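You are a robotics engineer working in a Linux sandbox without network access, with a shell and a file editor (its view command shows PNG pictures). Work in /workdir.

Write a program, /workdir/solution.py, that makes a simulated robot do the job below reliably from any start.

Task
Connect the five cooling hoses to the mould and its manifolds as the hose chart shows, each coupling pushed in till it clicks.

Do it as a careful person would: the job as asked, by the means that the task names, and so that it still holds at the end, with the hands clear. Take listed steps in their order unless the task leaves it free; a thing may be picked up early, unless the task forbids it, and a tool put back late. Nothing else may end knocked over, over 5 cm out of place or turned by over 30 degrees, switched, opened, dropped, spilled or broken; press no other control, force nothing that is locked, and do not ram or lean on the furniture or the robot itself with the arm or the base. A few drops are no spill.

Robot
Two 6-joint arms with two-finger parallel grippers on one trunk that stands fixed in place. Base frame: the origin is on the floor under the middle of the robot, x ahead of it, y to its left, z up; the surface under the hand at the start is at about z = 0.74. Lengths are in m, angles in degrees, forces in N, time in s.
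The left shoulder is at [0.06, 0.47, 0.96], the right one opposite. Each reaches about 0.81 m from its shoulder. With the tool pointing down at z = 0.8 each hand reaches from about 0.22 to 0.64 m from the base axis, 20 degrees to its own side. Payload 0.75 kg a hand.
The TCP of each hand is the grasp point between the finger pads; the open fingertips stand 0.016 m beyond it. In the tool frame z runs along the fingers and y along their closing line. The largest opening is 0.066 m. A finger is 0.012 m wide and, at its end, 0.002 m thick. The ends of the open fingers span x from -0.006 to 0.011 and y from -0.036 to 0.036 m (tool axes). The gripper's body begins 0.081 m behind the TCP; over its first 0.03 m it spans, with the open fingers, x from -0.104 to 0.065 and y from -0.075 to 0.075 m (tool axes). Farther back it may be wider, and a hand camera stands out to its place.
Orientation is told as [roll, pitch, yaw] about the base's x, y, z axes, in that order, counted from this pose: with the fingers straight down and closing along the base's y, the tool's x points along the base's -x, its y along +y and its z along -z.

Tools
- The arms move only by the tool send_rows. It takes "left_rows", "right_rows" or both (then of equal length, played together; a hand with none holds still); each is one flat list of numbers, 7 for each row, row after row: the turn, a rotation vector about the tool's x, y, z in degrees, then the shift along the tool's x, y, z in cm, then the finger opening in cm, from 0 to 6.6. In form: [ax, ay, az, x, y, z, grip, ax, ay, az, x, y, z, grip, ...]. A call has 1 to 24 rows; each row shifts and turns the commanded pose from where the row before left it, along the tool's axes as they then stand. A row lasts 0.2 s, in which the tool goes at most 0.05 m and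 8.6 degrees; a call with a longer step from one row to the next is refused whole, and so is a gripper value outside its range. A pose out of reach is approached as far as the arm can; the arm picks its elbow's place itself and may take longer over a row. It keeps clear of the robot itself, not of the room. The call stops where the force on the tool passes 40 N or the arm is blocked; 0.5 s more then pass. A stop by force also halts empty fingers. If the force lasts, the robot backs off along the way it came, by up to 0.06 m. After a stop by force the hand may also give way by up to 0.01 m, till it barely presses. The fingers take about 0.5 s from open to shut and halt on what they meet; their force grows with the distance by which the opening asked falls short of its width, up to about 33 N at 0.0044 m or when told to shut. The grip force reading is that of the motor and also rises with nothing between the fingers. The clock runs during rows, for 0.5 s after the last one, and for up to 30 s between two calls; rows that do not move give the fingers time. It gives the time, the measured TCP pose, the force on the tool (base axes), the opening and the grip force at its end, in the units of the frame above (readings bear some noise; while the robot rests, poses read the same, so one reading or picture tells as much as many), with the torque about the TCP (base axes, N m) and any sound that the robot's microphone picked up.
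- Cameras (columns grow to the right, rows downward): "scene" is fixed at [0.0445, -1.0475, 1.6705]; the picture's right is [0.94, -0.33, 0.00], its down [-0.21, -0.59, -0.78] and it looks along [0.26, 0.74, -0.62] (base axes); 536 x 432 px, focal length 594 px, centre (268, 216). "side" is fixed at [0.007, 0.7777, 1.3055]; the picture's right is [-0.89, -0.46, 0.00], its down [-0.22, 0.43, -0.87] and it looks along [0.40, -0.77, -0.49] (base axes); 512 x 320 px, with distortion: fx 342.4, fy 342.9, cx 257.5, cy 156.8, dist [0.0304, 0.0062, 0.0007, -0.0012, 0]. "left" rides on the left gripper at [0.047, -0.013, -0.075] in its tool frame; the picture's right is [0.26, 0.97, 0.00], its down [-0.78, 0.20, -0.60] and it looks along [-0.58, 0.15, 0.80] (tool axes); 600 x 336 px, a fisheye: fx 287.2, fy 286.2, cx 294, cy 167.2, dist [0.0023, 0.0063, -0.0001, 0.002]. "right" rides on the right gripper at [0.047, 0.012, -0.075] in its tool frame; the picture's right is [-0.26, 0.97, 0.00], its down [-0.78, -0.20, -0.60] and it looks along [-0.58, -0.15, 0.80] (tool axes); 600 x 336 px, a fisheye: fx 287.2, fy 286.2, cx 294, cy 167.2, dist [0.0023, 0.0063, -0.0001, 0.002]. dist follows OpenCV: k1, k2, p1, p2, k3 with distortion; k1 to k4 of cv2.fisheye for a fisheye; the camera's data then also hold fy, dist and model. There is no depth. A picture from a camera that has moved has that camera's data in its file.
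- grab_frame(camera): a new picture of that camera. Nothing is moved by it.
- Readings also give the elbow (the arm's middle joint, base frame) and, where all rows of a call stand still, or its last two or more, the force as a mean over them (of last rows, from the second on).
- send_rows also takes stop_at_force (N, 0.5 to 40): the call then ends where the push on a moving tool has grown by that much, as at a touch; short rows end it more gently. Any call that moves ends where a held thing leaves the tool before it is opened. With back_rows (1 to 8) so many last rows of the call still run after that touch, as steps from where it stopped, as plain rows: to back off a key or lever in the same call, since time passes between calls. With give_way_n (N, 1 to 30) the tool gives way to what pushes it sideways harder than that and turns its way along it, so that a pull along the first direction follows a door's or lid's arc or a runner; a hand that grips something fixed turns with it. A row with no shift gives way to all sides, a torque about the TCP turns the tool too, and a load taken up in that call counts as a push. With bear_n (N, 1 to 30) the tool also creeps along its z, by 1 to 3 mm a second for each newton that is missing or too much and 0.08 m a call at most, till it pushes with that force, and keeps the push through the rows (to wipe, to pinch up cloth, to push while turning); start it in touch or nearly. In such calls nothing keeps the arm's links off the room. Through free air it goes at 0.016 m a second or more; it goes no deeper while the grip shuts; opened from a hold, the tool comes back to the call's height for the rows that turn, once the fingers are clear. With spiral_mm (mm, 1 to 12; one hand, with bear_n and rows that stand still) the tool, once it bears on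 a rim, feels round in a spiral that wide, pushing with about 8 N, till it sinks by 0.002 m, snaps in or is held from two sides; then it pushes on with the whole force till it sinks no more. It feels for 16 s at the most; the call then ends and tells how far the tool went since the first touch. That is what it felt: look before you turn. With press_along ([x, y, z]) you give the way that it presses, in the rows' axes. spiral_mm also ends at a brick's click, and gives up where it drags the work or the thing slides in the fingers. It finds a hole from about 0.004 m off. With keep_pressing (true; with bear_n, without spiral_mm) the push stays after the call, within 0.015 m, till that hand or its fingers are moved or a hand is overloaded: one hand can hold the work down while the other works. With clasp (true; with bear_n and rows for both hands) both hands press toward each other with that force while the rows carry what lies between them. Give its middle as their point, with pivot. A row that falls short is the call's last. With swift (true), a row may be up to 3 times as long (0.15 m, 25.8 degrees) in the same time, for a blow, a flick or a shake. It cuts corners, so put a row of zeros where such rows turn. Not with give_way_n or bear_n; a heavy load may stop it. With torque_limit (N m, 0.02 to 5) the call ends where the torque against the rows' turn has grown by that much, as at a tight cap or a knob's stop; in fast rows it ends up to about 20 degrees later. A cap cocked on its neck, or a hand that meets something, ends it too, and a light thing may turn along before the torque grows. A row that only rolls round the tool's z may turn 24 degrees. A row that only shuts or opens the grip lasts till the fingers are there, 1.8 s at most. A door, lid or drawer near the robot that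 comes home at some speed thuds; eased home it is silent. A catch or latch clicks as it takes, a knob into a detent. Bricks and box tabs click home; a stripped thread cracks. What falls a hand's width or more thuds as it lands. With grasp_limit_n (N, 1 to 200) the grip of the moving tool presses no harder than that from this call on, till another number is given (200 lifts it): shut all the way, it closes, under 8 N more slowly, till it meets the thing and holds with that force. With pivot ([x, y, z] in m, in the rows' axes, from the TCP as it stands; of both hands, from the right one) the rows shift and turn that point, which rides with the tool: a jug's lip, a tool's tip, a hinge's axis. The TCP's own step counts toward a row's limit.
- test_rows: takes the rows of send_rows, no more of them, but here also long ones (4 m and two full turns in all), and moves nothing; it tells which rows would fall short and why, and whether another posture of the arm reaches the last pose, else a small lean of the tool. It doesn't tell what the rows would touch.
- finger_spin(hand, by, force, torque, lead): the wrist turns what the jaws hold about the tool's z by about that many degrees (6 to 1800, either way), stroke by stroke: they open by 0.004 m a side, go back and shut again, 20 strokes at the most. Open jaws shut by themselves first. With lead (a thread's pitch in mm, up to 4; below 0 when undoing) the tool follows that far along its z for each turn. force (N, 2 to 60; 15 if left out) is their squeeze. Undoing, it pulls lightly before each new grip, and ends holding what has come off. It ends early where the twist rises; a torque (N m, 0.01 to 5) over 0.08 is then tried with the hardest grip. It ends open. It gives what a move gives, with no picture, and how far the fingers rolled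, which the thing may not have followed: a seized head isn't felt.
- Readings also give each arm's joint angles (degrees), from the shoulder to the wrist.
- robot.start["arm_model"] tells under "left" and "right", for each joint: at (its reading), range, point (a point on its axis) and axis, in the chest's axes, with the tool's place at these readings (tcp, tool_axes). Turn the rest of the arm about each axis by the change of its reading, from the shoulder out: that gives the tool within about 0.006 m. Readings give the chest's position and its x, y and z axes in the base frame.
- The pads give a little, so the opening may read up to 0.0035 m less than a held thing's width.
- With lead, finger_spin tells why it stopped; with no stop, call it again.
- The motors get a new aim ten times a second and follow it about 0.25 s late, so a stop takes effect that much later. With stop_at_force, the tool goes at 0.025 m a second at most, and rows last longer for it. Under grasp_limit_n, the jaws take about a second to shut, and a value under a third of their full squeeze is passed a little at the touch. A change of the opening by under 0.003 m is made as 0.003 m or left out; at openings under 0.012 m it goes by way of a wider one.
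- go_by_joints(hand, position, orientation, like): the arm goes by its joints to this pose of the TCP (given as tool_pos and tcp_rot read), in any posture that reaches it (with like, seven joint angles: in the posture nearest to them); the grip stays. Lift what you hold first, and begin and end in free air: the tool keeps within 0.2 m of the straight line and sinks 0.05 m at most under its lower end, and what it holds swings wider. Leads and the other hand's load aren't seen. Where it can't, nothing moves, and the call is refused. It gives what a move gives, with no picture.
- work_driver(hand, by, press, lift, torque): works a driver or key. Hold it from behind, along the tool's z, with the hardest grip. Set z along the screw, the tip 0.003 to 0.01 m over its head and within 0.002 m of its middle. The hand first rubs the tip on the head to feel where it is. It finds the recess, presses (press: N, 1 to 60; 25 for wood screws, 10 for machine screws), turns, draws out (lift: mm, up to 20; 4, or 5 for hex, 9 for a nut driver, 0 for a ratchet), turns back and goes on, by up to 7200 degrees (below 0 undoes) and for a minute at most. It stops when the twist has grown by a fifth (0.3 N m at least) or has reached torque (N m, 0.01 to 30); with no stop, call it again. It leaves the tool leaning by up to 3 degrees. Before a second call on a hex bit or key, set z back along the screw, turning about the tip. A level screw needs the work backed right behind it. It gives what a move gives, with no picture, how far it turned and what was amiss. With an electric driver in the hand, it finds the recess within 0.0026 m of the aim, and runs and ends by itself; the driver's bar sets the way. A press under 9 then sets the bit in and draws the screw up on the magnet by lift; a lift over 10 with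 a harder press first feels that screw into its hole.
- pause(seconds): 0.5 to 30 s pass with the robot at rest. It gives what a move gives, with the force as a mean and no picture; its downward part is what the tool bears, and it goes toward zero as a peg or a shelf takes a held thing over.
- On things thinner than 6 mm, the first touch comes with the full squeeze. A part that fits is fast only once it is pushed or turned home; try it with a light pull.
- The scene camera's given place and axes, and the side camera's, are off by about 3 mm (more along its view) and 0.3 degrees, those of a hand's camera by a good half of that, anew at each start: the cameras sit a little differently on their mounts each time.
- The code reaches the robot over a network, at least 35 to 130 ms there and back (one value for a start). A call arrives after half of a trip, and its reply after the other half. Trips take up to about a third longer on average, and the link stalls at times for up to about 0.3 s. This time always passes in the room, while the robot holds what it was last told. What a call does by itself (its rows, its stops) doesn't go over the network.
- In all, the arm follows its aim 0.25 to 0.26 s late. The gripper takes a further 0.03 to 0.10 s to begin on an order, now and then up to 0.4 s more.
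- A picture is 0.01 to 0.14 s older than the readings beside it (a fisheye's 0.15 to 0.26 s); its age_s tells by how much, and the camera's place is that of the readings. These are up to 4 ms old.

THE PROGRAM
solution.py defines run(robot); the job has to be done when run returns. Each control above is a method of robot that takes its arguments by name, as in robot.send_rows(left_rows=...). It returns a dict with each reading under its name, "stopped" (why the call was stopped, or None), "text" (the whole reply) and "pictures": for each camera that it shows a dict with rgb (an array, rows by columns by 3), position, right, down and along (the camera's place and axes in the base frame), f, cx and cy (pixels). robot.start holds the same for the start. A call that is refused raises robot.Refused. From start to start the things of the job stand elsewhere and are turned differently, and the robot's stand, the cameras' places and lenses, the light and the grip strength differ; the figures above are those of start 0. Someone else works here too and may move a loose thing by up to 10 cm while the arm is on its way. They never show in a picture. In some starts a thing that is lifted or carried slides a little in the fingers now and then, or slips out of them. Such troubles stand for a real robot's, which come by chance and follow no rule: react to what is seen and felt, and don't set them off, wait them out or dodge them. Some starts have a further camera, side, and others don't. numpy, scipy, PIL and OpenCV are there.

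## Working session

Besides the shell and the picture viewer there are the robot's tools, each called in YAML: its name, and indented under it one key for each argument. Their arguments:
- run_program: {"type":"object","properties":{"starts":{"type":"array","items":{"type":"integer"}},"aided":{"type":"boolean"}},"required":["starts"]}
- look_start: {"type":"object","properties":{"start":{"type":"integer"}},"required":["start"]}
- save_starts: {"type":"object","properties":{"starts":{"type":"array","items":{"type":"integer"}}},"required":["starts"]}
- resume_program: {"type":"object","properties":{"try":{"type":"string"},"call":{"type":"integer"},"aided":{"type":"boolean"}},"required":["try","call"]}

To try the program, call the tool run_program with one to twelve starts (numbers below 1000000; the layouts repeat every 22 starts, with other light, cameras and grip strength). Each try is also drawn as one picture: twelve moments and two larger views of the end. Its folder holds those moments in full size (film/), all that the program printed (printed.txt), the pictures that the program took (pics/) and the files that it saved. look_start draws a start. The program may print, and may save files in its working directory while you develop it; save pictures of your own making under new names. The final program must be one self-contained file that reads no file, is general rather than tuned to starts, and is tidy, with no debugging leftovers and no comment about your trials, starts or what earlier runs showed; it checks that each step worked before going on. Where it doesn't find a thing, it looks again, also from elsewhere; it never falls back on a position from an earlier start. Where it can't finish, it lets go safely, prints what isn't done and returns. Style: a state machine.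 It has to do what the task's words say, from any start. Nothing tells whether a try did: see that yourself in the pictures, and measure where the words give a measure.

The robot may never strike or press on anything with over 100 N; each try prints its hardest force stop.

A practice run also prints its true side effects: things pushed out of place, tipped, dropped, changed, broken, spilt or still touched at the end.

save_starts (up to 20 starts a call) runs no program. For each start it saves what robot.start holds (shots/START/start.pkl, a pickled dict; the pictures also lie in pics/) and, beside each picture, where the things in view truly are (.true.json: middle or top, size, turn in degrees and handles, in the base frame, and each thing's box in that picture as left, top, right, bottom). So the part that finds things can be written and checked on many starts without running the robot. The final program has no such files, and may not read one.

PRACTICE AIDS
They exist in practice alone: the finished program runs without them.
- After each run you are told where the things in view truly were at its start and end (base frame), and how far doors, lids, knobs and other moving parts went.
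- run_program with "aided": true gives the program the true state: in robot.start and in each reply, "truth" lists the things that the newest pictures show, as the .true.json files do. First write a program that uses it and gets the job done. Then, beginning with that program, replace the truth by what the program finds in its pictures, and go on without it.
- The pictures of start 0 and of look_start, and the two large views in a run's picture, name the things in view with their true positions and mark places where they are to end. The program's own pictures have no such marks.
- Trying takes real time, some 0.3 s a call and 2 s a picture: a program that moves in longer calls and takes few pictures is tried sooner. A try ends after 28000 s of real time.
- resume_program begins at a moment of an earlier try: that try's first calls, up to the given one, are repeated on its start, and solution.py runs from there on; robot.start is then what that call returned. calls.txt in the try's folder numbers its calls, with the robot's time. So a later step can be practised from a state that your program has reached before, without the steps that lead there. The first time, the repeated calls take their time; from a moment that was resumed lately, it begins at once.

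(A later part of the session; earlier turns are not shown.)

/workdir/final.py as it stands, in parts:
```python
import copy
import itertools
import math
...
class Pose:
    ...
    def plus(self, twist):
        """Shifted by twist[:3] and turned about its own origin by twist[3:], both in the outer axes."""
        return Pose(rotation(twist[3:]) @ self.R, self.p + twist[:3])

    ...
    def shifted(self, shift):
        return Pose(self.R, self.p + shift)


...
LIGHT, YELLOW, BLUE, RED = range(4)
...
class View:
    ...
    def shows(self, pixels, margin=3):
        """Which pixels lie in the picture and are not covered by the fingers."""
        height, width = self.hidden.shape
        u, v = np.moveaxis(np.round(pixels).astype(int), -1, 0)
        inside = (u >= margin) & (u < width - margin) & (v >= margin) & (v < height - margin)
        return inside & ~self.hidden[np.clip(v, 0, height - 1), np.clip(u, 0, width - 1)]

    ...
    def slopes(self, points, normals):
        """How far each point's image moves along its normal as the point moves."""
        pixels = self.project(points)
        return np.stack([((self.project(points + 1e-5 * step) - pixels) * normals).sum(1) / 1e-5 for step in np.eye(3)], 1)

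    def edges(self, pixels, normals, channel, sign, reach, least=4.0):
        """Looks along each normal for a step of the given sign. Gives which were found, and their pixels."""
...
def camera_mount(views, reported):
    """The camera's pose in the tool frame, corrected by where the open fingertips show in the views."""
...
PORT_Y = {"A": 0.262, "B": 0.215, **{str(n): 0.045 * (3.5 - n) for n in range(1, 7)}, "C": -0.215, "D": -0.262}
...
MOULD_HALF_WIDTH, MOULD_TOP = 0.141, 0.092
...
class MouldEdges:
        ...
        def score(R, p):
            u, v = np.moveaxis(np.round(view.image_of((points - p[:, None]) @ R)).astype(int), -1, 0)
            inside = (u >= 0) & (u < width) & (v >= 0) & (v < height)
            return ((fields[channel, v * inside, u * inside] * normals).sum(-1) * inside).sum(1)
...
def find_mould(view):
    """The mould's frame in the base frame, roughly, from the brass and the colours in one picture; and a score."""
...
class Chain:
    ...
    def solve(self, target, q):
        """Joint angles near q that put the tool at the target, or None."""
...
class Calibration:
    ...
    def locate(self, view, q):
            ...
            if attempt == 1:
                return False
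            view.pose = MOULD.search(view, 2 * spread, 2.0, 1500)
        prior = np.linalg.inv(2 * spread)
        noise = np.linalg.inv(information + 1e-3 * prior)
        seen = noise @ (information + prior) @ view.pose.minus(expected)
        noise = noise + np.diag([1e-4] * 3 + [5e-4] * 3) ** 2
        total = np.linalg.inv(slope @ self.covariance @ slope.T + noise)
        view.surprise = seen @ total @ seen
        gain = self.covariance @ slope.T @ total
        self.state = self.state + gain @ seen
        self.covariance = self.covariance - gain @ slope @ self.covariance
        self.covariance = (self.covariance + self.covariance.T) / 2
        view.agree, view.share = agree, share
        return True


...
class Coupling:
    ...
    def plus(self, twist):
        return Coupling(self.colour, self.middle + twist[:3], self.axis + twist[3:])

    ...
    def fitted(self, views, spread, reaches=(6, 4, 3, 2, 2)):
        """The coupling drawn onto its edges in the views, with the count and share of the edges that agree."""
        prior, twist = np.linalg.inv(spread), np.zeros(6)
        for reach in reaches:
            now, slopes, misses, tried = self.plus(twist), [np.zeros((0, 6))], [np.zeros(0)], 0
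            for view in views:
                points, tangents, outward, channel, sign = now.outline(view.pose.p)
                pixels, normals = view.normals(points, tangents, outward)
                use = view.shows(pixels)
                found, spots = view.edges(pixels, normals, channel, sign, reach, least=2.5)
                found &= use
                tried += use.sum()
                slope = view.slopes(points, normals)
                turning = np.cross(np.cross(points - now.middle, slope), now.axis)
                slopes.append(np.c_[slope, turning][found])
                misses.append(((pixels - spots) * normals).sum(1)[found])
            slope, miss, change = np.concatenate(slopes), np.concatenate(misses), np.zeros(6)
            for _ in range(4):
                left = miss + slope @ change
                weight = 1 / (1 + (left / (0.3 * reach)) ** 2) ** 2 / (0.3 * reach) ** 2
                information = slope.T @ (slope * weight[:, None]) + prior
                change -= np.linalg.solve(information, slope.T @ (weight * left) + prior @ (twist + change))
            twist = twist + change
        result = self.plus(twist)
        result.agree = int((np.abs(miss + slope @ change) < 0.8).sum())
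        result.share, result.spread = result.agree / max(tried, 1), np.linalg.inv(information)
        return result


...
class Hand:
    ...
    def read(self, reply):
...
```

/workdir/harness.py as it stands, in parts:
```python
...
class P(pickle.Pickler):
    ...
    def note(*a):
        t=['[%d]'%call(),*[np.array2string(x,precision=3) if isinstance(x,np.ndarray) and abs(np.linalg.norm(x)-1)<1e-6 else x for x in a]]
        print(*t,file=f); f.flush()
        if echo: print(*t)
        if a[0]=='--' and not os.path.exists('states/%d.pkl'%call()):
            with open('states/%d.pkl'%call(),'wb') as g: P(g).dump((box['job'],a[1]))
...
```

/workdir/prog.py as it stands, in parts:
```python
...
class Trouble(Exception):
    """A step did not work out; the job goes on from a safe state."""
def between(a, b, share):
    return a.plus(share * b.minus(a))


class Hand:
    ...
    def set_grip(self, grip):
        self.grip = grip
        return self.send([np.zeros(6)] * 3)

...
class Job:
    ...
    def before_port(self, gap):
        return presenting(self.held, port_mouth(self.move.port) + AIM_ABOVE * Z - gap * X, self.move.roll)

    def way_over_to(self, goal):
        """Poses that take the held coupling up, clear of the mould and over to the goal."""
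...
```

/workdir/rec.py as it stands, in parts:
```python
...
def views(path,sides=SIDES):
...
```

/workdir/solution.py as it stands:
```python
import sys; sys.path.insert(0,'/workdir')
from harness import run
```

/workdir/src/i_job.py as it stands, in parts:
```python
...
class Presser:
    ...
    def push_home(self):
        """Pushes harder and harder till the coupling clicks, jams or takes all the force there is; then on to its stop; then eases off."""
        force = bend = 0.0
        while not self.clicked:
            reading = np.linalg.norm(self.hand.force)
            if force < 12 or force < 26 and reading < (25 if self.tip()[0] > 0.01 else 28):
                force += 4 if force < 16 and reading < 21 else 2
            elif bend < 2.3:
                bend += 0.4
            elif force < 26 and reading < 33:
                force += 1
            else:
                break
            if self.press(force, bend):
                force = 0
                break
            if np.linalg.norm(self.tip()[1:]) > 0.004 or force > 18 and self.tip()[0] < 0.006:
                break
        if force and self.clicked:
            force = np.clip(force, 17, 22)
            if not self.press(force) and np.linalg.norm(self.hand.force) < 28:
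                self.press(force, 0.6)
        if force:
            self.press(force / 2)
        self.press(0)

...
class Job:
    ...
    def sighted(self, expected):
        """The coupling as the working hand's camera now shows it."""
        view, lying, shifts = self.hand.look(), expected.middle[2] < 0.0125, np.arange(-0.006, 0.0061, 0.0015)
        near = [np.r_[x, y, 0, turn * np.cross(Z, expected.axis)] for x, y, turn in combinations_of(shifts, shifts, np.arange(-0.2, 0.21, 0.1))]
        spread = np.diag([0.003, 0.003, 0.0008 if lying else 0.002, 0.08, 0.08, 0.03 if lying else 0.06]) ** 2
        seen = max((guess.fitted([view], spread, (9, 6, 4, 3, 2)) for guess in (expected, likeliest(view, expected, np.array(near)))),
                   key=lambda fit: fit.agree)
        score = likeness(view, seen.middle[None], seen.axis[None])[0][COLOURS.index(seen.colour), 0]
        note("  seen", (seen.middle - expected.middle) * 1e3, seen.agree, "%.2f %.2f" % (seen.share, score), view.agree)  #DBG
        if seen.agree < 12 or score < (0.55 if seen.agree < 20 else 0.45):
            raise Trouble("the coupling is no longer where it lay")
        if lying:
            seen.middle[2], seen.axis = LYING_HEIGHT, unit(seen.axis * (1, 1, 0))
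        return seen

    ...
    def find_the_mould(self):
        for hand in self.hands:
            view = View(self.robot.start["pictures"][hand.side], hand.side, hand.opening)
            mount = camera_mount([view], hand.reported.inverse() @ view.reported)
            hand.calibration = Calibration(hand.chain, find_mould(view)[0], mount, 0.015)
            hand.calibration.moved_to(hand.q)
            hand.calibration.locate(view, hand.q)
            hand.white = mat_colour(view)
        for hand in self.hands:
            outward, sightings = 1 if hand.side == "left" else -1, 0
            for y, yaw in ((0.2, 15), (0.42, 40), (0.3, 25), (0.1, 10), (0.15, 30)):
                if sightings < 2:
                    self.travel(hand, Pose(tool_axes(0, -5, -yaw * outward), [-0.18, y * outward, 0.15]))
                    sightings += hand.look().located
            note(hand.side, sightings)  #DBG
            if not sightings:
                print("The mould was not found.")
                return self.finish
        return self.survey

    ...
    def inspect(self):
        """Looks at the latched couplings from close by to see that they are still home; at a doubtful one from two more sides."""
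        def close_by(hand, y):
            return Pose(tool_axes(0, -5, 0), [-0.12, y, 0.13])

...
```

```bash
cd /workdir; cat src/b_camera.py src/c_mould.py; python3 -m pyflakes final.py 2>&1 | head
```

```text
# ---------------------------------------------------------------- pictures

LIGHT, YELLOW, BLUE, RED = range(4)
MAT_LEVEL = 150.0

# Outlines of the two fingers in the left hand's picture (pixels) at three openings; the right hand's are mirrored.
OUTLINE_OPENINGS = (0.0156, 0.040, 0.066)
FINGER_OUTLINES = np.array([
    [[(-9, 345), (12, 300), (57, 222), (57, 188), (74, 138), (104, 119), (155, 129), (277, 97), (274, 118), (236, 240), (207, 345)],
     [(-60, 345), (-50, 280), (-15, 200), (-2, 145), (16, 116), (45, 107), (100, 119), (243, 91), (239, 112), (187, 250), (159, 345)],
     [(-99, 345), (-99, 260), (-70, 190), (-55, 135), (-35, 105), (-5, 96), (50, 108), (207, 83), (206, 107), (124, 290), (98, 345)]],
    [[(322, 110), (390, 157), (446, 196), (492, 204), (516, 219), (526, 250), (512, 288), (542, 345), (318, 345), (319, 240), (313, 133)],
     [(353, 118), (430, 170), (488, 206), (531, 214), (549, 229), (556, 255), (546, 288), (578, 345), (365, 345), (358, 240), (344, 140)],
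     [(384, 127), (470, 179), (522, 213), (556, 221), (573, 234), (580, 255), (568, 284), (596, 345), (407, 345), (390, 240), (374, 148)]]])


def disc(radius):
    return cv2.getStructuringElement(cv2.MORPH_ELLIPSE, (2 * radius + 1, 2 * radius + 1))


class View:
    """One picture of a hand's fisheye camera, with the camera's pose in the mould's frame."""

    def __init__(self, picture, side, opening, white=None):
        self.rgb, self.side, self.opening = picture["rgb"], side, opening
        self.focal = np.array([picture["f"], picture.get("fy", picture["f"])])
        self.centre = np.array([picture["cx"], picture["cy"]])
        self.dist = np.asarray(picture.get("dist", np.zeros(4)), float)
        self.reported = Pose(orthonormal(np.array([picture["right"], picture["down"], picture["along"]]).T),
                             picture["position"])
        self.pose = self.reported
        self.smooth = cv2.GaussianBlur(self.rgb.astype(np.float32), (0, 0), 0.7)
        if white is not None:
            self.smooth *= (MAT_LEVEL / white).astype(np.float32)
        r, g, b = np.moveaxis(self.smooth, -1, 0)
        self.channels = np.stack([0.3 * r + 0.5 * g + 0.2 * b, (r + g) / 2 - b, b - r, r - g])
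        self.hidden = self.finger_mask()
        _, yellow, blue, red = self.channels / (self.channels[LIGHT] + 15)
        self.shades = {"brass": np.clip((yellow - 1.5 * np.maximum(red - 0.4, 0) - 0.15) / 0.3, 0, 1),
                       "blue": np.clip((blue - 0.25) / 0.4, 0, 1), "red": np.clip((red - 0.55) / 0.4, 0, 1)}

    def finger_mask(self):
        """The pixels that the fingers cover, and the dark corners outside the lens's circle."""
        mask = np.ones(self.rgb.shape[:2], np.uint8)
        cv2.circle(mask, tuple(int(c) for c in self.centre), int(1.09 * self.focal[0]), 0, -1)
        for finger in FINGER_OUTLINES:
            outline = np.array([np.interp(self.opening, OUTLINE_OPENINGS, c) for c in finger.reshape(3, -1).T]).reshape(-1, 2)
            if self.side == "right":
                outline[:, 0] = 2 * self.centre[0] - outline[:, 0]
            cv2.fillPoly(mask, [np.round(outline).astype(np.int32)], 1)
        core, rim = cv2.erode(mask, disc(12)) > 0, cv2.dilate(mask, disc(12)) > 0
        brightest = self.smooth.max(-1)
        dark = brightest < 1.35 * np.percentile(brightest[core], 80) + 6
        dark = cv2.morphologyEx((core | rim & dark).astype(np.uint8), cv2.MORPH_OPEN, disc(1))
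        labels = cv2.connectedComponents(dark)[1]
        return cv2.dilate(np.isin(labels, np.unique(labels[core & (dark > 0)])).astype(np.uint8), disc(2)) > 0

    def spread(self, angle):
        k, a2 = self.dist, angle * angle
        return 1 + a2 * (k[0] + a2 * (k[1] + a2 * (k[2] + a2 * k[3])))

    def image_of(self, local):
        """Pixels of points given in the camera's own axes."""
        radius = np.hypot(local[..., 0], local[..., 1]) + 1e-12
        angle = np.arctan2(radius, local[..., 2])
        return local[..., :2] * (angle * self.spread(np.minimum(angle, 1.4)) / radius)[..., None] * self.focal + self.centre

    def project(self, points):
        return self.image_of((np.asarray(points) - self.pose.p) @ self.pose.R)

    def rays(self, pixels):
        flat = (np.asarray(pixels, float) - self.centre) / self.focal
        radius = np.linalg.norm(flat, axis=-1) + 1e-12
        angle = radius
        for _ in range(5):
            angle = radius / self.spread(angle)
        local = np.concatenate([flat * (np.sin(angle) / radius)[..., None], np.cos(angle)[..., None]], -1)
        return local @ self.pose.R.T

    def shows(self, pixels, margin=3):
        """Which pixels lie in the picture and are not covered by the fingers."""
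        height, width = self.hidden.shape
        u, v = np.moveaxis(np.round(pixels).astype(int), -1, 0)
        inside = (u >= margin) & (u < width - margin) & (v >= margin) & (v < height - margin)
        return inside & ~self.hidden[np.clip(v, 0, height - 1), np.clip(u, 0, width - 1)]

    def on_level(self, pixels, height):
        """Where the pixels' rays meet a level plane."""
        rays = self.rays(pixels)
        return self.pose.p + rays * ((height - self.pose.p[2]) / np.minimum(rays[..., 2], -1e-3))[..., None]

    def sample(self, layer, pixels):
        return ndimage.map_coordinates(layer, [pixels[..., 1], pixels[..., 0]], order=1, mode="nearest")

    def gradients(self, blur, faint):
        """For each channel and pixel, the way in which the channel rises; of length one where it rises by more than faintly."""
        softened = [cv2.GaussianBlur(channel, (0, 0), blur) for channel in self.channels]
        fields = np.array([np.stack([cv2.Sobel(soft, -1, 1, 0), cv2.Sobel(soft, -1, 0, 1)], -1) for soft in softened]) * blur / 16
        fields *= (cv2.dilate(self.hidden.astype(np.uint8), disc(int(blur - 0.1))) == 0)[..., None]
        return fields / (np.linalg.norm(fields, axis=-1, keepdims=True) + faint)

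    def normals(self, points, tangents, outward):
        """Pixels of edge points, and the edges' unit normals in the picture, pointing outward."""
        pixels = self.project(points)
        along = self.project(points + 1e-4 * tangents) - pixels
        normals = unit(np.stack([-along[..., 1], along[..., 0]], -1))
        away = self.project(points + 1e-4 * outward) - pixels
        return pixels, normals * np.where((normals * away).sum(-1) < 0, -1, 1)[..., None]

    def slopes(self, points, normals):
        """How far each point's image moves along its normal as the point moves."""
        pixels = self.project(points)
        return np.stack([((self.project(points + 1e-5 * step) - pixels) * normals).sum(1) / 1e-5 for step in np.eye(3)], 1)

    def edges(self, pixels, normals, channel, sign, reach, least=4.0):
        """Looks along each normal for a step of the given sign. Gives which were found, and their pixels."""
        steps = np.arange(-reach - 1.5, reach + 1.51, 0.5)
        line = pixels[:, None] + steps[None, :, None] * normals[:, None]
        layer = np.broadcast_to(channel[:, None], line.shape[:2])
        profile = ndimage.map_coordinates(self.channels, [layer, line[..., 1], line[..., 0]], order=1, mode="nearest")
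        slope = (profile[:, 2:] - profile[:, :-2]) * sign[:, None]
        steps = steps[1:-1]
        best = np.argmax(slope[:, 1:-1] * np.exp(-0.5 * (steps[1:-1] / reach) ** 2), 1) + 1
        rows = np.arange(len(pixels))
        before, peak, after = slope[rows, best - 1], slope[rows, best], slope[rows, best + 1]
        offset = steps[best] + 0.25 * (before - after) / np.minimum(before - 2 * peak + after, -1e-6)
        found = (peak > least) & (peak >= before) & (peak >= after)
        spots = pixels + np.where(found, offset, 0)[:, None] * normals
        return found & self.shows(spots), spots


# The finger's inner face in the tool frame: its end, and how its front and back edges run toward the wrist.
FINGER_END, FINGER_BACK, FINGER_FRONT, FINGER_THICKNESS = 0.016, 0.0083, -0.0012, 0.003
FINGER_FRONT_EDGE, FINGER_BACK_EDGE = np.array([-0.351, 0.094, -1.0]), np.array([0.205, 0.418, -1.0])


def camera_mount(views, reported):
    """The camera's pose in the tool frame, corrected by where the open fingertips show in the views."""
    rows = []
    for mirror in (np.ones(3), np.array([1, -1, 1])):
        back, front = (np.array([x, views[0].opening / 2 - 0.0002, FINGER_END]) for x in (FINGER_BACK, FINGER_FRONT))
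        for start, run, outward in ((back, front - back, -Y), (front, 0.03 * FINGER_FRONT_EDGE, -Y),
                                    (back + FINGER_THICKNESS * Y, 0.02 * FINGER_BACK_EDGE, X)):
            rows += [np.r_[start + share * run, unit(run), outward] * np.tile(mirror, 3) for share in np.linspace(0.2, 0.8, 9)]
    points, tangents, outward = np.split(np.array(rows), 3, axis=1)
    shift = np.zeros(3)
    for reach in (14, 10, 6, 4, 3, 2):
        information, pull = np.eye(3) / 0.002 ** 2, shift / 0.002 ** 2
        for view in map(copy.copy, views):
            view.pose, view.hidden = reported.shifted(shift), np.zeros_like(view.hidden)
            pixels, normals = view.normals(points, tangents, outward)
            found, spots = view.edges(pixels, normals, np.full(len(points), LIGHT), np.ones(len(points)), reach, least=6)
            slope, miss = -view.slopes(points, normals), ((pixels - spots) * normals).sum(1)
            weight = found / (1 + (miss / (0.5 * reach)) ** 2) ** 2 / (0.3 * reach) ** 2
            information, pull = information + slope.T @ (slope * weight[:, None]), pull + slope.T @ (weight * miss)
        shift = shift - np.linalg.solve(information, pull)
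    return reported.shifted(shift)


def view_of_the_grip(view, mount):
    """The view in the tool frame, with only the finger next to the camera hiding anything."""
    view = copy.copy(view)
    view.pose = mount
    mirror = np.array([1, np.sign(mount.p[1]), 1])
    back, front = (np.array([x, 0.0078, FINGER_END]) for x in (FINGER_BACK, FINGER_FRONT))
    outline = [back + 0.04 * FINGER_BACK_EDGE, back + FINGER_THICKNESS * Y, back,
               *(front + run * FINGER_FRONT_EDGE for run in np.arange(0, 0.061, 0.01)), front + 0.06 * FINGER_FRONT_EDGE + 0.03 * Y]
    mask = cv2.fillPoly(np.zeros(view.hidden.shape, np.uint8), [np.round(view.project(np.array(outline) * mirror)).astype(np.int32)], 1)
    view.hidden = cv2.dilate(mask, disc(2)) > 0
    return view
# ---------------------------------------------------------------- the mould
# The mould's frame: the origin lies on the table under the middle of its front face; x leads into it, y to the left.

PORT_HEIGHT, PORT_FACE = 0.050, -0.0102
PORT_Y = {"A": 0.262, "B": 0.215, **{str(n): 0.045 * (3.5 - n) for n in range(1, 7)}, "C": -0.215, "D": -0.262}
MANIFOLD_Y, MANIFOLD_HALF_WIDTH, MANIFOLD_DEPTH = 0.2385, 0.047, 0.045
MOULD_HALF_WIDTH, MOULD_TOP = 0.141, 0.092


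def port_mouth(port):
    return np.array([PORT_FACE, PORT_Y[port], PORT_HEIGHT])


def behind_mould(eye, point):
    """Whether the line of sight to the point meets the mould, a manifold or the ports."""
    line = eye + np.linspace(0, 1, 80)[:, None] * (point - eye)
    wide, high = np.abs(line[:, 1]) < MANIFOLD_Y + MANIFOLD_HALF_WIDTH, line[:, 2]
    return bool(np.any(wide & (high < MOULD_TOP) & (line[:, 0] > np.where(np.abs(high - PORT_HEIGHT) < 0.011, PORT_FACE, 0))))


def mat_colour(view):
    """The colour that the grey mat before the mould has in this camera."""
    x, y = np.meshgrid(np.arange(-0.16, -0.03, 0.005), np.arange(-0.4, 0.4, 0.005))
    pixels = view.project(np.stack([x, y, 0 * x], -1).reshape(-1, 3))
    u, v = np.round(pixels[view.shows(pixels)]).astype(int).T
    colours = view.rgb[v, u].astype(float)
    return np.median(colours[colours.min(1) > np.percentile(colours.min(1), 40)], 0)


class MouldEdges:
    """Points on the sharp edges of the mould and its manifolds, each with the colour step that crosses it."""

    def __init__(self):
        self.rows = []
        for port, y in PORT_Y.items():
            self.add_port(y)
            self.add_label((0, y, 0.0756), 0.0111 * Y, 0.0102 * Z, -X)
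            self.add_label((0.0175, y, MOULD_TOP), 0.0133 * Y, 0.0135 * X, Z)
        for y, colour in ((MANIFOLD_Y, BLUE), (-MANIFOLD_Y, RED)):
            self.add_label((0, y, 0.0214), 0.0222 * Y, 0.0093 * Z, -X)
            for side in (Y, -Y):
                foot = y * Y + MANIFOLD_HALF_WIDTH * side + 0.01 * Z
                self.add_line(foot, foot + 0.08 * Z, side, -side, colour, -1, 6)
                foot = foot + MANIFOLD_DEPTH * X
                self.add_line(foot, foot + 0.08 * Z, X, side, colour, -1, 6)
        self.add_line((0, -0.165, 0), (0, 0.165, 0), -Z, -X, LIGHT, 1, 24)
        table = np.array(self.rows)
        self.points, self.tangents, self.outward, self.facing = (table[:, k:k + 3] for k in range(0, 12, 3))
        self.channel, self.sign, self.slant = table[:, 12].astype(int), table[:, 13], table[:, 14]

    def add_line(self, a, b, outward, facing, channel, sign, count, slant=0.02):
        a, b = np.asarray(a, float), np.asarray(b, float)
        for share in 0.1 + 0.8 * (np.arange(count) + 0.5) / count:
            self.rows.append(np.r_[a + share * (b - a), unit(b - a), outward, facing, channel, sign, slant])

    def add_label(self, middle, u, v, facing):
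        for a, b in ((u, v), (-u, v), (v, u), (-v, u)):
            self.add_line(middle + a - b, middle + a + b, unit(a), facing, LIGHT, -1, 3, slant=0.2)

    def add_port(self, y):
        def radial(degrees):
            return np.array([0, math.cos(math.radians(degrees)), math.sin(math.radians(degrees))])

        back = np.array([0, y, PORT_HEIGHT])
        front = back + PORT_FACE * X
        for angle in range(0, 360, 30):
            self.rows.append(np.r_[front + 0.00537 * radial(angle), radial(angle + 90), radial(angle), -X, YELLOW, 1, 0.2])
        for angle in range(0, 360, 60):
            a, b, flat = 0.01066 * radial(angle - 30), 0.01066 * radial(angle + 30), radial(angle)
            self.add_line(front + a, front + b, flat, -flat, YELLOW, -1, 2)
            self.add_line(back + a, back + b, flat, flat, YELLOW, -1, 2)

    def facing_the_camera(self, view):
        sight = unit(view.pose.p - self.points)
        return ((sight * self.facing).sum(1) > self.slant) & (sight[:, 0] < -0.1) & (sight @ view.pose.R[:, 2] < -0.3)

    def gradient_match(self, view, blur):
        """A function that scores camera poses (arrays of R and p) by how well the picture's edges agree."""
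        fields, use = view.gradients(blur, 4), self.facing_the_camera(view)
        points, channel = self.points[use], self.channel[use]
        normals = view.normals(points, self.tangents[use], self.outward[use])[1] * self.sign[use, None]
        height, width = view.hidden.shape

        def score(R, p):
            u, v = np.moveaxis(np.round(view.image_of((points - p[:, None]) @ R)).astype(int), -1, 0)
            inside = (u >= 0) & (u < width) & (v >= 0) & (v < height)
            return ((fields[channel, v * inside, u * inside] * normals).sum(-1) * inside).sum(1)
        return score

    def search(self, view, spread, blur, count):
        """The best-scoring of many camera poses drawn round the view's own from the covariance `spread`."""
        score, start = self.gradient_match(view, blur), view.pose
        draw = np.random.default_rng(0)
        root = np.linalg.cholesky(spread + 1e-12 * np.eye(6))
        kept = np.zeros((1, 6))
        for scale in (1.0, 0.35, 0.12):
            twists = kept[draw.integers(len(kept), size=count)] + scale * draw.normal(size=(count, 6)) @ root.T
            twists = np.concatenate([kept, twists])
            turned = Rotation.from_rotvec(twists[:, 3:]).as_matrix() @ start.R
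            scores = np.concatenate([score(turned[k:k + 500], start.p + twists[k:k + 500, :3]) for k in range(0, len(twists), 500)])
            kept = twists[np.argsort(-scores)[:12]]
        return start.plus(kept[0])

    def fit(self, view, expected, spread, reaches):
        """Draws the view's pose onto the edges. Gives the edges' information about it, how many agree, and their share."""
        prior = np.linalg.inv(spread)
        for reach in reaches:
            pixels, normals = view.normals(self.points, self.tangents, self.outward)
            use = np.flatnonzero(self.facing_the_camera(view) & view.shows(pixels))
            if len(use) < 12:
                return np.zeros((6, 6)), 0, 0.0
            found, spots = view.edges(pixels[use], normals[use], self.channel[use], self.sign[use], reach)
            points, spots, normals = self.points[use][found], spots[found], normals[use][found]
            for _ in range(3):
                def misses(twist):
                    pose = view.pose.plus(twist)
                    return ((view.image_of((points - pose.p) @ pose.R) - spots) * normals).sum(1)
                miss = misses(np.zeros(6))
                slope = np.stack([(misses(1e-5 * step) - miss) / 1e-5 for step in np.eye(6)], 1)
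                weight = 1 / (1 + (miss / (0.22 * reach)) ** 2) ** 2 / (0.4 * reach) ** 2
                information = slope.T @ (slope * weight[:, None])
                pull = slope.T @ (weight * miss) + prior @ view.pose.minus(expected)
                view.pose = view.pose.plus(-np.linalg.solve(information + prior, pull))
        agree = int((np.abs(miss) < 0.8).sum())
        return information, agree, agree / len(use)


MOULD = MouldEdges()


def find_mould(view):
    """The mould's frame in the base frame, roughly, from the brass and the colours in one picture; and a score."""
    brass = view.shades["brass"]
    maps = np.array([cv2.GaussianBlur(cv2.dilate(brass, disc(3)), (0, 0), 2.5) - cv2.GaussianBlur(brass, (0, 0), 12),
                     *(cv2.GaussianBlur(view.shades[colour], (0, 0), 4) for colour in ("blue", "red"))]) * ~view.hidden
    marks = [(*port_mouth(port) + 0.004 * X, 0, 1.0) for port in PORT_Y]
    for y, layer in ((MANIFOLD_Y, 1), (-MANIFOLD_Y, 2)):
        marks += [(0, y + dy, z, layer, 0.25) for dy in (-0.038, 0, 0.038) for z in (0.038, 0.075)]
        marks += [(0, y + dy, z, layer, -0.25) for dy in (-0.075, 0.075) for z in (0.02, 0.05)]
    marks = np.array(marks)
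    x, y = (g.ravel() for g in np.meshgrid(np.arange(0.40, 0.70, 0.005), np.arange(-0.25, 0.25, 0.005)))
    origins = np.stack([x, y, np.full_like(x, TABLE_HEIGHT)], 1)
    best = (-np.inf, None)
    for yaw in np.radians(np.arange(-24, 25, 2)):
        R = rotation(yaw * Z)
        u, v = np.moveaxis(view.project(origins[:, None] + marks[:, :3] @ R.T), -1, 0)
        scores = ndimage.map_coordinates(maps, [np.broadcast_to(marks[:, 3], u.shape), v, u], order=0) @ marks[:, 4]
        if scores.max() > best[0]:
            best = (scores.max(), Pose(R, origins[scores.argmax()]))
    return best[1], best[0]
python3.13: No module named pyflakes
```

```bash
cd /workdir; cat > unused.py <<'E'
import ast,collections,sys
src=open(sys.argv[1]).read(); t=ast.parse(src)
st,ld=collections.Counter(),collections.Counter()
for n in ast.walk(t):
    if isinstance(n,ast.Name): (st if isinstance(n.ctx,ast.Store) else ld)[n.id]+=1
    elif isinstance(n,ast.Attribute): (st if isinstance(n.ctx,ast.Store) else ld)['.'+n.attr]+=1
    elif isinstance(n,(ast.FunctionDef,ast.ClassDef)): st['def '+n.name]+=1
    elif isinstance(n,(ast.Import,ast.ImportFrom)):
        for a in n.names: st[a.asname or a.name]+=1
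for k in st:
    if k.startswith('def '):
        if not ld[k[4:]] and not ld['.'+k[4:]] and not k[4:].startswith('__'): print('unused',k)
    elif not ld[k]: print('unused',k)
for f in ast.walk(t):
    if isinstance(f,ast.FunctionDef):
        s={n.id for n in ast.walk(f) if isinstance(n,ast.Name) and isinstance(n.ctx,ast.Store)}|{a.arg for a in f.args.args}
        l={n.id for n in ast.walk(f) if isinstance(n,ast.Name) and isinstance(n.ctx,ast.Load)}
        if s-l-{'_','self'}: print(f.name,s-l-{'_','self'})
print(max(map(len,src.splitlines())),len(src.splitlines()))
E
python3 unused.py final.py; grep -n "\.share\|\.spread\|\.agree\|\.seen\|\.located" final.py | cut -c1-170
```

```text
unused MOULD_HALF_WIDTH
unused LOCAL_SPREAD
unused LOCAL_RANGE
unused _
unused PLAY
unused SAG
unused STIFFNESS
unused LEANS
unused LONGEST_LEAD
unused BASE
unused OFFSET
unused GIVE
unused SEAT
unused LOCAL
unused .surprise
unused .share
__init__ {'port'}
close_by {'hand'}
156 1722
137:        return local[..., :2] * (angle * self.spread(np.minimum(angle, 1.4)) / radius)[..., None] * self.focal + self.centre
147:            angle = radius / self.spread(angle)
502:        view.agree = 0
521:        view.agree, view.share = agree, share
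621:        result.agree = int((np.abs(miss + slope @ change) < 0.8).sum())
622:        result.share, result.spread = result.agree / max(tried, 1), np.linalg.inv(information)
715:    fit.colour, fit.score, fit.seen = COLOURS[scores.argmax()], float(scores.max()), float(count[0])
716:    return fit if fit.score > 0.6 and fit.agree >= 14 and fit.seen > 0.6 else None
775:    for coupling in sorted(found, key=lambda c: -c.score - 0.02 * min(c.seen, 3)):
937:        view.located = self.calibration.locate(view, self.q)
1473:                   key=lambda fit: fit.agree)
1475:        if seen.agree < 12 or score < (0.55 if seen.agree < 20 else 0.45):
1522:                    sightings += hand.look().located
```

look_start:
  start: 987654

```text
t: 0.0
left_tool_pos: [0.3925, 0.2792, 1.0628]
left_tcp_rot: [0.4, 0.8, -0.1]
left_ft_force: [-0.4, 0.7, 0.8]
left_torque: [0.03, 0.03, -0.01]
left_opening: 0.066
left_grasp_force: 0.0
left_joint angles: [29.8, 5.2, 0.0, 83.0, 0.1, 92.6, 29.7]
left_elbow: [0.135, 0.4269, 1.2532]
right_tool_pos: [0.3511, -0.032, 1.0056]
right_tcp_rot: [-0.8, 0.5, 0.3]
right_ft_force: [0.1, 0.8, 0.8]
right_torque: [-0.09, 0.03, -0.01]
right_opening: 0.066
right_grasp_force: 0.0
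right_joint angles: [56.4, 38.4, 0.0, 42.5, 0.0, 100.1, 56.1]
right_elbow: [0.189, -0.2759, 1.1579]
chest position: [0.0001, 0.0, 0.9599]
chest axes: [[1.0, 0.0004, 0.0], [-0.0004, 1.0, 0.0], [0.0, 0.0, 1.0]]
pictures: runs/032_start987654/pics/000_scene.png, runs/032_start987654/pics/000_right.png, runs/032_start987654/pics/000_left.png, runs/032_start987654/pics/000_side.png
```

```bash
cd /workdir; rm -f tmp/a.png; python3 - <<'E'
import cv2,numpy as np
d='runs/032_start987654/pics/000_'
ims=[cv2.imread(d+n+'.png') for n in ('scene','side','left','right')]
ims=[cv2.resize(i,None,fx=700/i.shape[1],fy=700/i.shape[1],interpolation=cv2.INTER_CUBIC) for i in ims]
def row(a,b):
    h=max(a.shape[0],b.shape[0]); return np.hstack([np.pad(i,((0,h-i.shape[0]),(0,0),(0,0))) for i in (a,b)])
cv2.imwrite('tmp/a.png',np.vstack([row(*ims[:2]),row(*ims[2:])]))
E
```

```text
(no output)
```

View /workdir/tmp/a.png

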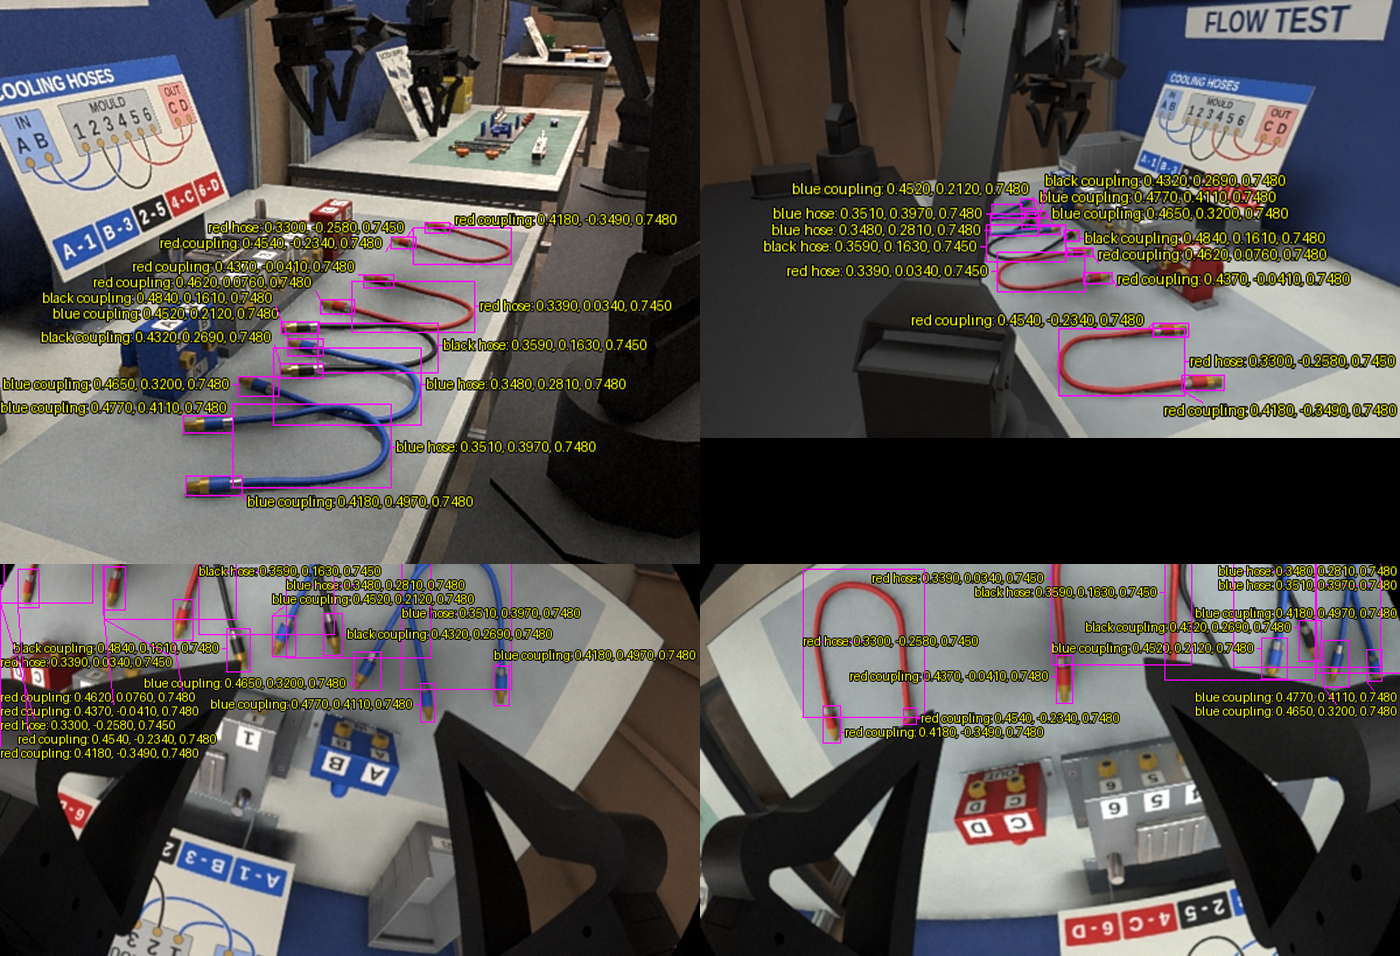

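```bash
cd /workdir; python3 - <<'E'
def sub(f,a,b):
    s=open('src/'+f).read(); assert s.count(a)==1,(f,a,s.count(a)); open('src/'+f,'w').write(s.replace(a,b))
sub('a_geometry.py','import copy\n','''"""Connects the five cooling hoses to the mould and its manifolds as the hose chart shows.

The hands' cameras find the mould, which then serves as the gauge for where each arm truly is. They also find the loose
couplings and trace the hoses between them. One coupling at a time is picked up, measured between the fingers, brought
before its port, pushed in till it clicks and tried with a light pull. At the end all ten are looked at from close by.
The state machine is the class Job at the end of this file.
"""

import copy
''')
sub('c_mould.py','MOULD_HALF_WIDTH, MOULD_TOP = 0.141, 0.092','MOULD_TOP = 0.092')
sub('c_mould.py','for port, y in PORT_Y.items():','for y in PORT_Y.values():')
sub('c_mould.py','in one picture; and a score."""','in one picture."""')
sub('c_mould.py','    return best[1], best[0]','    return best[1]')
sub('i_job.py','find_mould(view)[0]','find_mould(view)')
sub('d_arm.py','        view.agree = 0\n','        view.agree = 0  #DBG\n')
sub('d_arm.py','        view.surprise = seen @ total @ seen\n','')
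sub('d_arm.py','        view.agree, view.share = agree, share\n','        view.agree = agree  #DBG\n')
sub('e_coupling.py','with the count and share of the edges that agree','with the count of the edges that agree')
sub('e_coupling.py','now, slopes, misses, tried = self.plus(twist), [np.zeros((0, 6))], [np.zeros(0)], 0','now, slopes, misses = self.plus(twist), [np.zeros((0, 6))], [np.zeros(0)]')
sub('e_coupling.py','''                use = view.shows(pixels)
                found, spots = view.edges(pixels, normals, channel, sign, reach, least=2.5)
                found &= use
                tried += use.sum()
''','''                found, spots = view.edges(pixels, normals, channel, sign, reach, least=2.5)
                found &= view.shows(pixels)
''')
sub('e_coupling.py','        result.share, result.spread = result.agree / max(tried, 1), np.linalg.inv(information)\n','')
sub('i_job.py','"%.2f %.2f" % (seen.share, score)','"%.2f" % score')
sub('i_job.py','def close_by(hand, y):','def close_by(_, y):')
sub('b_camera.py','''def camera_mount(views, reported):
    """The camera's pose in the tool frame, corrected by where the open fingertips show in the views."""
    rows = []''','''def camera_mount(view, reported):
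    """The camera's pose in the tool frame, corrected by where the open fingertips show in the view."""
    view, rows = copy.copy(view), []
    view.hidden = np.zeros_like(view.hidden)''')
sub('b_camera.py','views[0].opening','view.opening')
sub('b_camera.py','''        information, pull = np.eye(3) / 0.002 ** 2, shift / 0.002 ** 2
        for view in map(copy.copy, views):
            view.pose, view.hidden = reported.shifted(shift), np.zeros_like(view.hidden)
            pixels, normals = view.normals(points, tangents, outward)
            found, spots = view.edges(pixels, normals, np.full(len(points), LIGHT), np.ones(len(points)), reach, least=6)
            slope, miss = -view.slopes(points, normals), ((pixels - spots) * normals).sum(1)
            weight = found / (1 + (miss / (0.5 * reach)) ** 2) ** 2 / (0.3 * reach) ** 2
            information, pull = information + slope.T @ (slope * weight[:, None]), pull + slope.T @ (weight * miss)
        shift = shift - np.linalg.solve(information, pull)
''','''        view.pose = reported.shifted(shift)
        pixels, normals = view.normals(points, tangents, outward)
        found, spots = view.edges(pixels, normals, np.full(len(points), LIGHT), np.ones(len(points)), reach, least=6)
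        slope, miss = -view.slopes(points, normals), ((pixels - spots) * normals).sum(1)
        weight = found / (1 + (miss / (0.5 * reach)) ** 2) ** 2 / (0.3 * reach) ** 2
        information = np.eye(3) / 0.002 ** 2 + slope.T @ (slope * weight[:, None])
        shift = shift - np.linalg.solve(information, shift / 0.002 ** 2 + slope.T @ (weight * miss))
''')
sub('i_job.py','camera_mount([view],','camera_mount(view,')
sub('i_job.py','force = np.clip(force, 17, 22)','force = np.clip(force - 2, 17, 20)')
E
python3 build.py; python3 unused.py final.py; grep -n "note(\|snapshot\|DBG" final.py; cp final.py solution.py; cp -r src src_v3; cp final.py final_v3.py
```

```text
unused LOCAL_SPREAD
unused LOCAL_RANGE
unused _
unused PLAY
unused SAG
unused STIFFNESS
unused LEANS
unused LONGEST_LEAD
unused BASE
unused OFFSET
unused GIVE
unused SEAT
unused LOCAL
156 1723
```

run_program:
  starts: [200,211,217,987654]

```text
start 200: the program ran to its end; ended at 913 s after 673 calls; force stops 0; side effects: none; picture: runs/033_start200/film.png
truly, at the start (base frame, m): blue hose middle [0.395, 0.465, 0.745]; blue coupling middle [0.471, 0.567, 0.748], turned -65.0 degrees; blue coupling middle [0.521, 0.458, 0.748], turned -63.0 degrees; blue hose middle [0.316, 0.356, 0.745]; blue coupling middle [0.427, 0.305, 0.748], turned -141.0 degrees; blue coupling middle [0.363, 0.251, 0.748], turned -126.0 degrees; black hose middle [0.258, 0.143, 0.745]; black coupling middle [0.379, 0.182, 0.748], turned -97.0 degrees; black coupling middle [0.359, 0.083, 0.748], turned -91.0 degrees; red hose middle [0.293, -0.004, 0.745]; red coupling middle [0.421, -0.016, 0.748], turned -122.0 degrees; red coupling middle [0.353, -0.114, 0.748], turned -123.0 degrees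; red hose middle [0.293, -0.29, 0.745]; red coupling middle [0.353, -0.179, 0.748], turned -57.0 degrees; red coupling middle [0.419, -0.279, 0.748], turned -57.0 degrees
truly, at the end (base frame, m): blue hose middle [0.354, 0.287, 0.775]; blue coupling middle [0.463, 0.362, 0.79], turned -91.0 degrees; blue coupling middle [0.463, 0.213, 0.79], turned -90.0 degrees; blue hose middle [0.358, 0.219, 0.774]; blue coupling middle [0.463, 0.315, 0.79], turned -90.0 degrees; blue coupling middle [0.463, 0.123, 0.79], turned -90.0 degrees; black hose middle [0.355, 0.1, 0.769]; black coupling middle [0.463, 0.168, 0.79], turned -90.0 degrees; black coupling middle [0.463, 0.033, 0.79], turned -90.0 degrees; red hose middle [0.358, -0.019, 0.775]; red coupling middle [0.463, 0.078, 0.79], turned -90.0 degrees; red coupling middle [0.463, -0.115, 0.79], turned -90.0 degrees; red hose middle [0.354, -0.086, 0.776]; red coupling middle [0.463, -0.012, 0.79], turned -90.0 degrees; red coupling middle [0.463, -0.162, 0.79], turned -90.0 degrees
All five hoses are connected.

start 211: the program ran to its end; ended at 789 s after 588 calls; force stops 0; side effects: none; picture: runs/033_start211/film.png
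truly, at the start (base frame, m): blue hose middle [0.385, 0.485, 0.745]; blue coupling middle [0.511, 0.499, 0.748], turned -112.0 degrees; blue coupling middle [0.467, 0.388, 0.748], turned -112.0 degrees; blue hose middle [0.362, 0.303, 0.745]; blue coupling middle [0.488, 0.32, 0.748], turned -111.0 degrees; blue coupling middle [0.445, 0.208, 0.748], turned -111.0 degrees; black hose middle [0.313, 0.023, 0.745]; black coupling middle [0.414, 0.099, 0.748], turned -82.0 degrees; black coupling middle [0.432, -0.02, 0.748], turned -82.0 degrees; red hose middle [0.359, -0.165, 0.745]; red coupling middle [0.422, -0.057, 0.748], turned -61.0 degrees; red coupling middle [0.498, -0.188, 0.748], turned -78.0 degrees; red hose middle [0.362, -0.153, 0.752]; red coupling middle [0.485, -0.134, 0.748], turned -109.0 degrees; red coupling middle [0.448, -0.246, 0.749], turned -110.0 degrees
truly, at the end (base frame, m): blue hose middle [0.404, 0.237, 0.775]; blue coupling middle [0.513, 0.312, 0.79], turned -91.0 degrees; blue coupling middle [0.513, 0.163, 0.79], turned -90.0 degrees; blue hose middle [0.409, 0.168, 0.773]; blue coupling middle [0.513, 0.265, 0.789], turned -90.0 degrees; blue coupling middle [0.513, 0.073, 0.79], turned -90.0 degrees; black hose middle [0.405, 0.051, 0.769]; black coupling middle [0.513, 0.118, 0.79], turned -91.0 degrees; black coupling middle [0.513, -0.018, 0.79], turned -90.0 degrees; red hose middle [0.405, -0.139, 0.773]; red coupling middle [0.513, -0.063, 0.79], turned -90.0 degrees; red coupling middle [0.513, -0.212, 0.79], turned -89.0 degrees; red hose middle [0.409, -0.068, 0.772]; red coupling middle [0.513, 0.027, 0.79], turned -90.0 degrees; red coupling middle [0.513, -0.165, 0.79], turned -89.0 degrees
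All five hoses are connected.

start 217: the program ran to its end; ended at 751 s after 579 calls; force stops 0; side effects: none; picture: runs/033_start217/film.png
truly, at the start (base frame, m): blue hose middle [0.344, 0.49, 0.745]; blue coupling middle [0.469, 0.469, 0.748], turned -128.0 degrees; blue coupling middle [0.395, 0.374, 0.748], turned -128.0 degrees; blue hose middle [0.316, 0.19, 0.745]; blue coupling middle [0.385, 0.297, 0.748], turned -61.0 degrees; blue coupling middle [0.442, 0.192, 0.748], turned -61.0 degrees; black hose middle [0.305, 0.037, 0.748]; black coupling middle [0.382, 0.131, 0.748], turned -68.0 degrees; black coupling middle [0.43, 0.036, 0.748], turned -64.0 degrees; red hose middle [0.326, 0.001, 0.745]; red coupling middle [0.437, 0.065, 0.748], turned -86.0 degrees; red coupling middle [0.438, -0.054, 0.748], turned -87.0 degrees; red hose middle [0.316, -0.172, 0.745]; red coupling middle [0.441, -0.153, 0.748], turned -110.0 degrees; red coupling middle [0.4, -0.266, 0.748], turned -110.0 degrees
truly, at the end (base frame, m): blue hose middle [0.404, 0.237, 0.777]; blue coupling middle [0.513, 0.312, 0.79], turned -91.0 degrees; blue coupling middle [0.513, 0.163, 0.79], turned -90.0 degrees; blue hose middle [0.408, 0.169, 0.776]; blue coupling middle [0.513, 0.265, 0.79], turned -90.0 degrees; blue coupling middle [0.513, 0.073, 0.79], turned -90.0 degrees; black hose middle [0.404, 0.051, 0.773]; black coupling middle [0.513, 0.118, 0.79], turned -90.0 degrees; black coupling middle [0.513, -0.017, 0.79], turned -90.0 degrees; red hose middle [0.409, -0.069, 0.771]; red coupling middle [0.513, 0.028, 0.79], turned -90.0 degrees; red coupling middle [0.513, -0.165, 0.789], turned -89.0 degrees; red hose middle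 [0.406, -0.139, 0.767]; red coupling middle [0.513, -0.063, 0.789], turned -89.0 degrees; red coupling middle [0.513, -0.212, 0.79], turned -90.0 degrees
All five hoses are connected.

start 987654: the program ran to its end; ended at 855 s after 644 calls; force stops 0; side effects: none; picture: runs/033_start987654/film.png
truly, at the start (base frame, m): blue hose middle [0.351, 0.397, 0.748]; blue coupling middle [0.418, 0.497, 0.748], turned -62.0 degrees; blue coupling middle [0.477, 0.411, 0.748], turned -59.0 degrees; blue hose middle [0.348, 0.281, 0.748]; blue coupling middle [0.465, 0.32, 0.748], turned -99.0 degrees; blue coupling middle [0.452, 0.212, 0.748], turned -99.0 degrees; black hose middle [0.359, 0.163, 0.745]; black coupling middle [0.432, 0.269, 0.748], turned -60.0 degrees; black coupling middle [0.484, 0.161, 0.748], turned -63.0 degrees; red hose middle [0.339, 0.034, 0.745]; red coupling middle [0.462, 0.076, 0.748], turned -97.0 degrees; red coupling middle [0.437, -0.041, 0.748], turned -99.0 degrees; red hose middle [0.33, -0.258, 0.745]; red coupling middle [0.454, -0.234, 0.748], turned -108.0 degrees; red coupling middle [0.418, -0.349, 0.748], turned -108.0 degrees
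truly, at the end (base frame, m): blue hose middle [0.404, 0.287, 0.773]; blue coupling middle [0.513, 0.362, 0.789], turned -90.0 degrees; blue coupling middle [0.513, 0.213, 0.79], turned -90.0 degrees; blue hose middle [0.409, 0.219, 0.772]; blue coupling middle [0.513, 0.315, 0.789], turned -90.0 degrees; blue coupling middle [0.513, 0.123, 0.79], turned -90.0 degrees; black hose middle [0.405, 0.1, 0.771]; black coupling middle [0.513, 0.168, 0.79], turned -90.0 degrees; black coupling middle [0.513, 0.033, 0.79], turned -91.0 degrees; red hose middle [0.41, -0.018, 0.77]; red coupling middle [0.513, 0.078, 0.79], turned -90.0 degrees; red coupling middle [0.513, -0.115, 0.79], turned -90.0 degrees; red hose middle [0.405, -0.087, 0.772]; red coupling middle [0.513, -0.012, 0.79], turned -90.0 degrees; red coupling middle [0.513, -0.162, 0.79], turned -90.0 degrees
All five hoses are connected.
```

```bash
cd /workdir; cat > faults.py <<'E'
import numpy as np, prog
def install(seed,p_carry=0.22,p_aim=0.08,p_shift=0.08):
    rng=np.random.default_rng(seed); J=prog.Job
    if not hasattr(J,'_carry'): J._carry,J._aim,J._approach=J.carry,J.aim,J.approach
    def drop(job,where):
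        job.hand.set_grip(0.03); job.hand.set_grip(0)
        raise prog.Trouble('TEST drop '+where)
    def carry(job):
        if rng.random()<p_carry:
            way=job.way_over_to(job.before_port(0.038)); share=rng.uniform(0.1,1)
            job.hand.go(*way[:3],prog.between(way[2],way[3],share),pace=0.025)
            drop(job,'carry %.2f'%share)
        return J._carry(job)
    def aim(job):
        if not job.pushes and rng.random()<p_aim:
            job.hand.go(job.before_port(rng.uniform(0.012,0.03)),pace=0.012); drop(job,'aim')
        return J._aim(job)
    def approach(job):
        m=job.move
        if rng.random()<p_shift and not any(e.port for e in m.hose.ends):
            a=rng.uniform(0,6.28); d=rng.uniform(0.005,0.1)*np.array([np.cos(a),np.sin(a),0]); d[0]=-abs(d[0])*0.3
            for e in m.hose.ends: e.middle=e.middle+d
            m.hose.path=m.hose.path+d; prog.note('TEST shift',d*1e3)
        return J._approach(job)
    J.carry,J.aim,J.approach=carry,aim,approach
E
cat > stubf.py <<'E'
import sys; sys.path.insert(0,'/workdir'); import harness, faults
def run(robot):
    faults.install(int(1e4*sum(robot.start['left_tool_pos'])+100*sum(abs(x) for x in robot.start['right_ft_force'])))
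    harness.run(robot)
E
cp stubf.py solution.py
```

```text
(no output)
```

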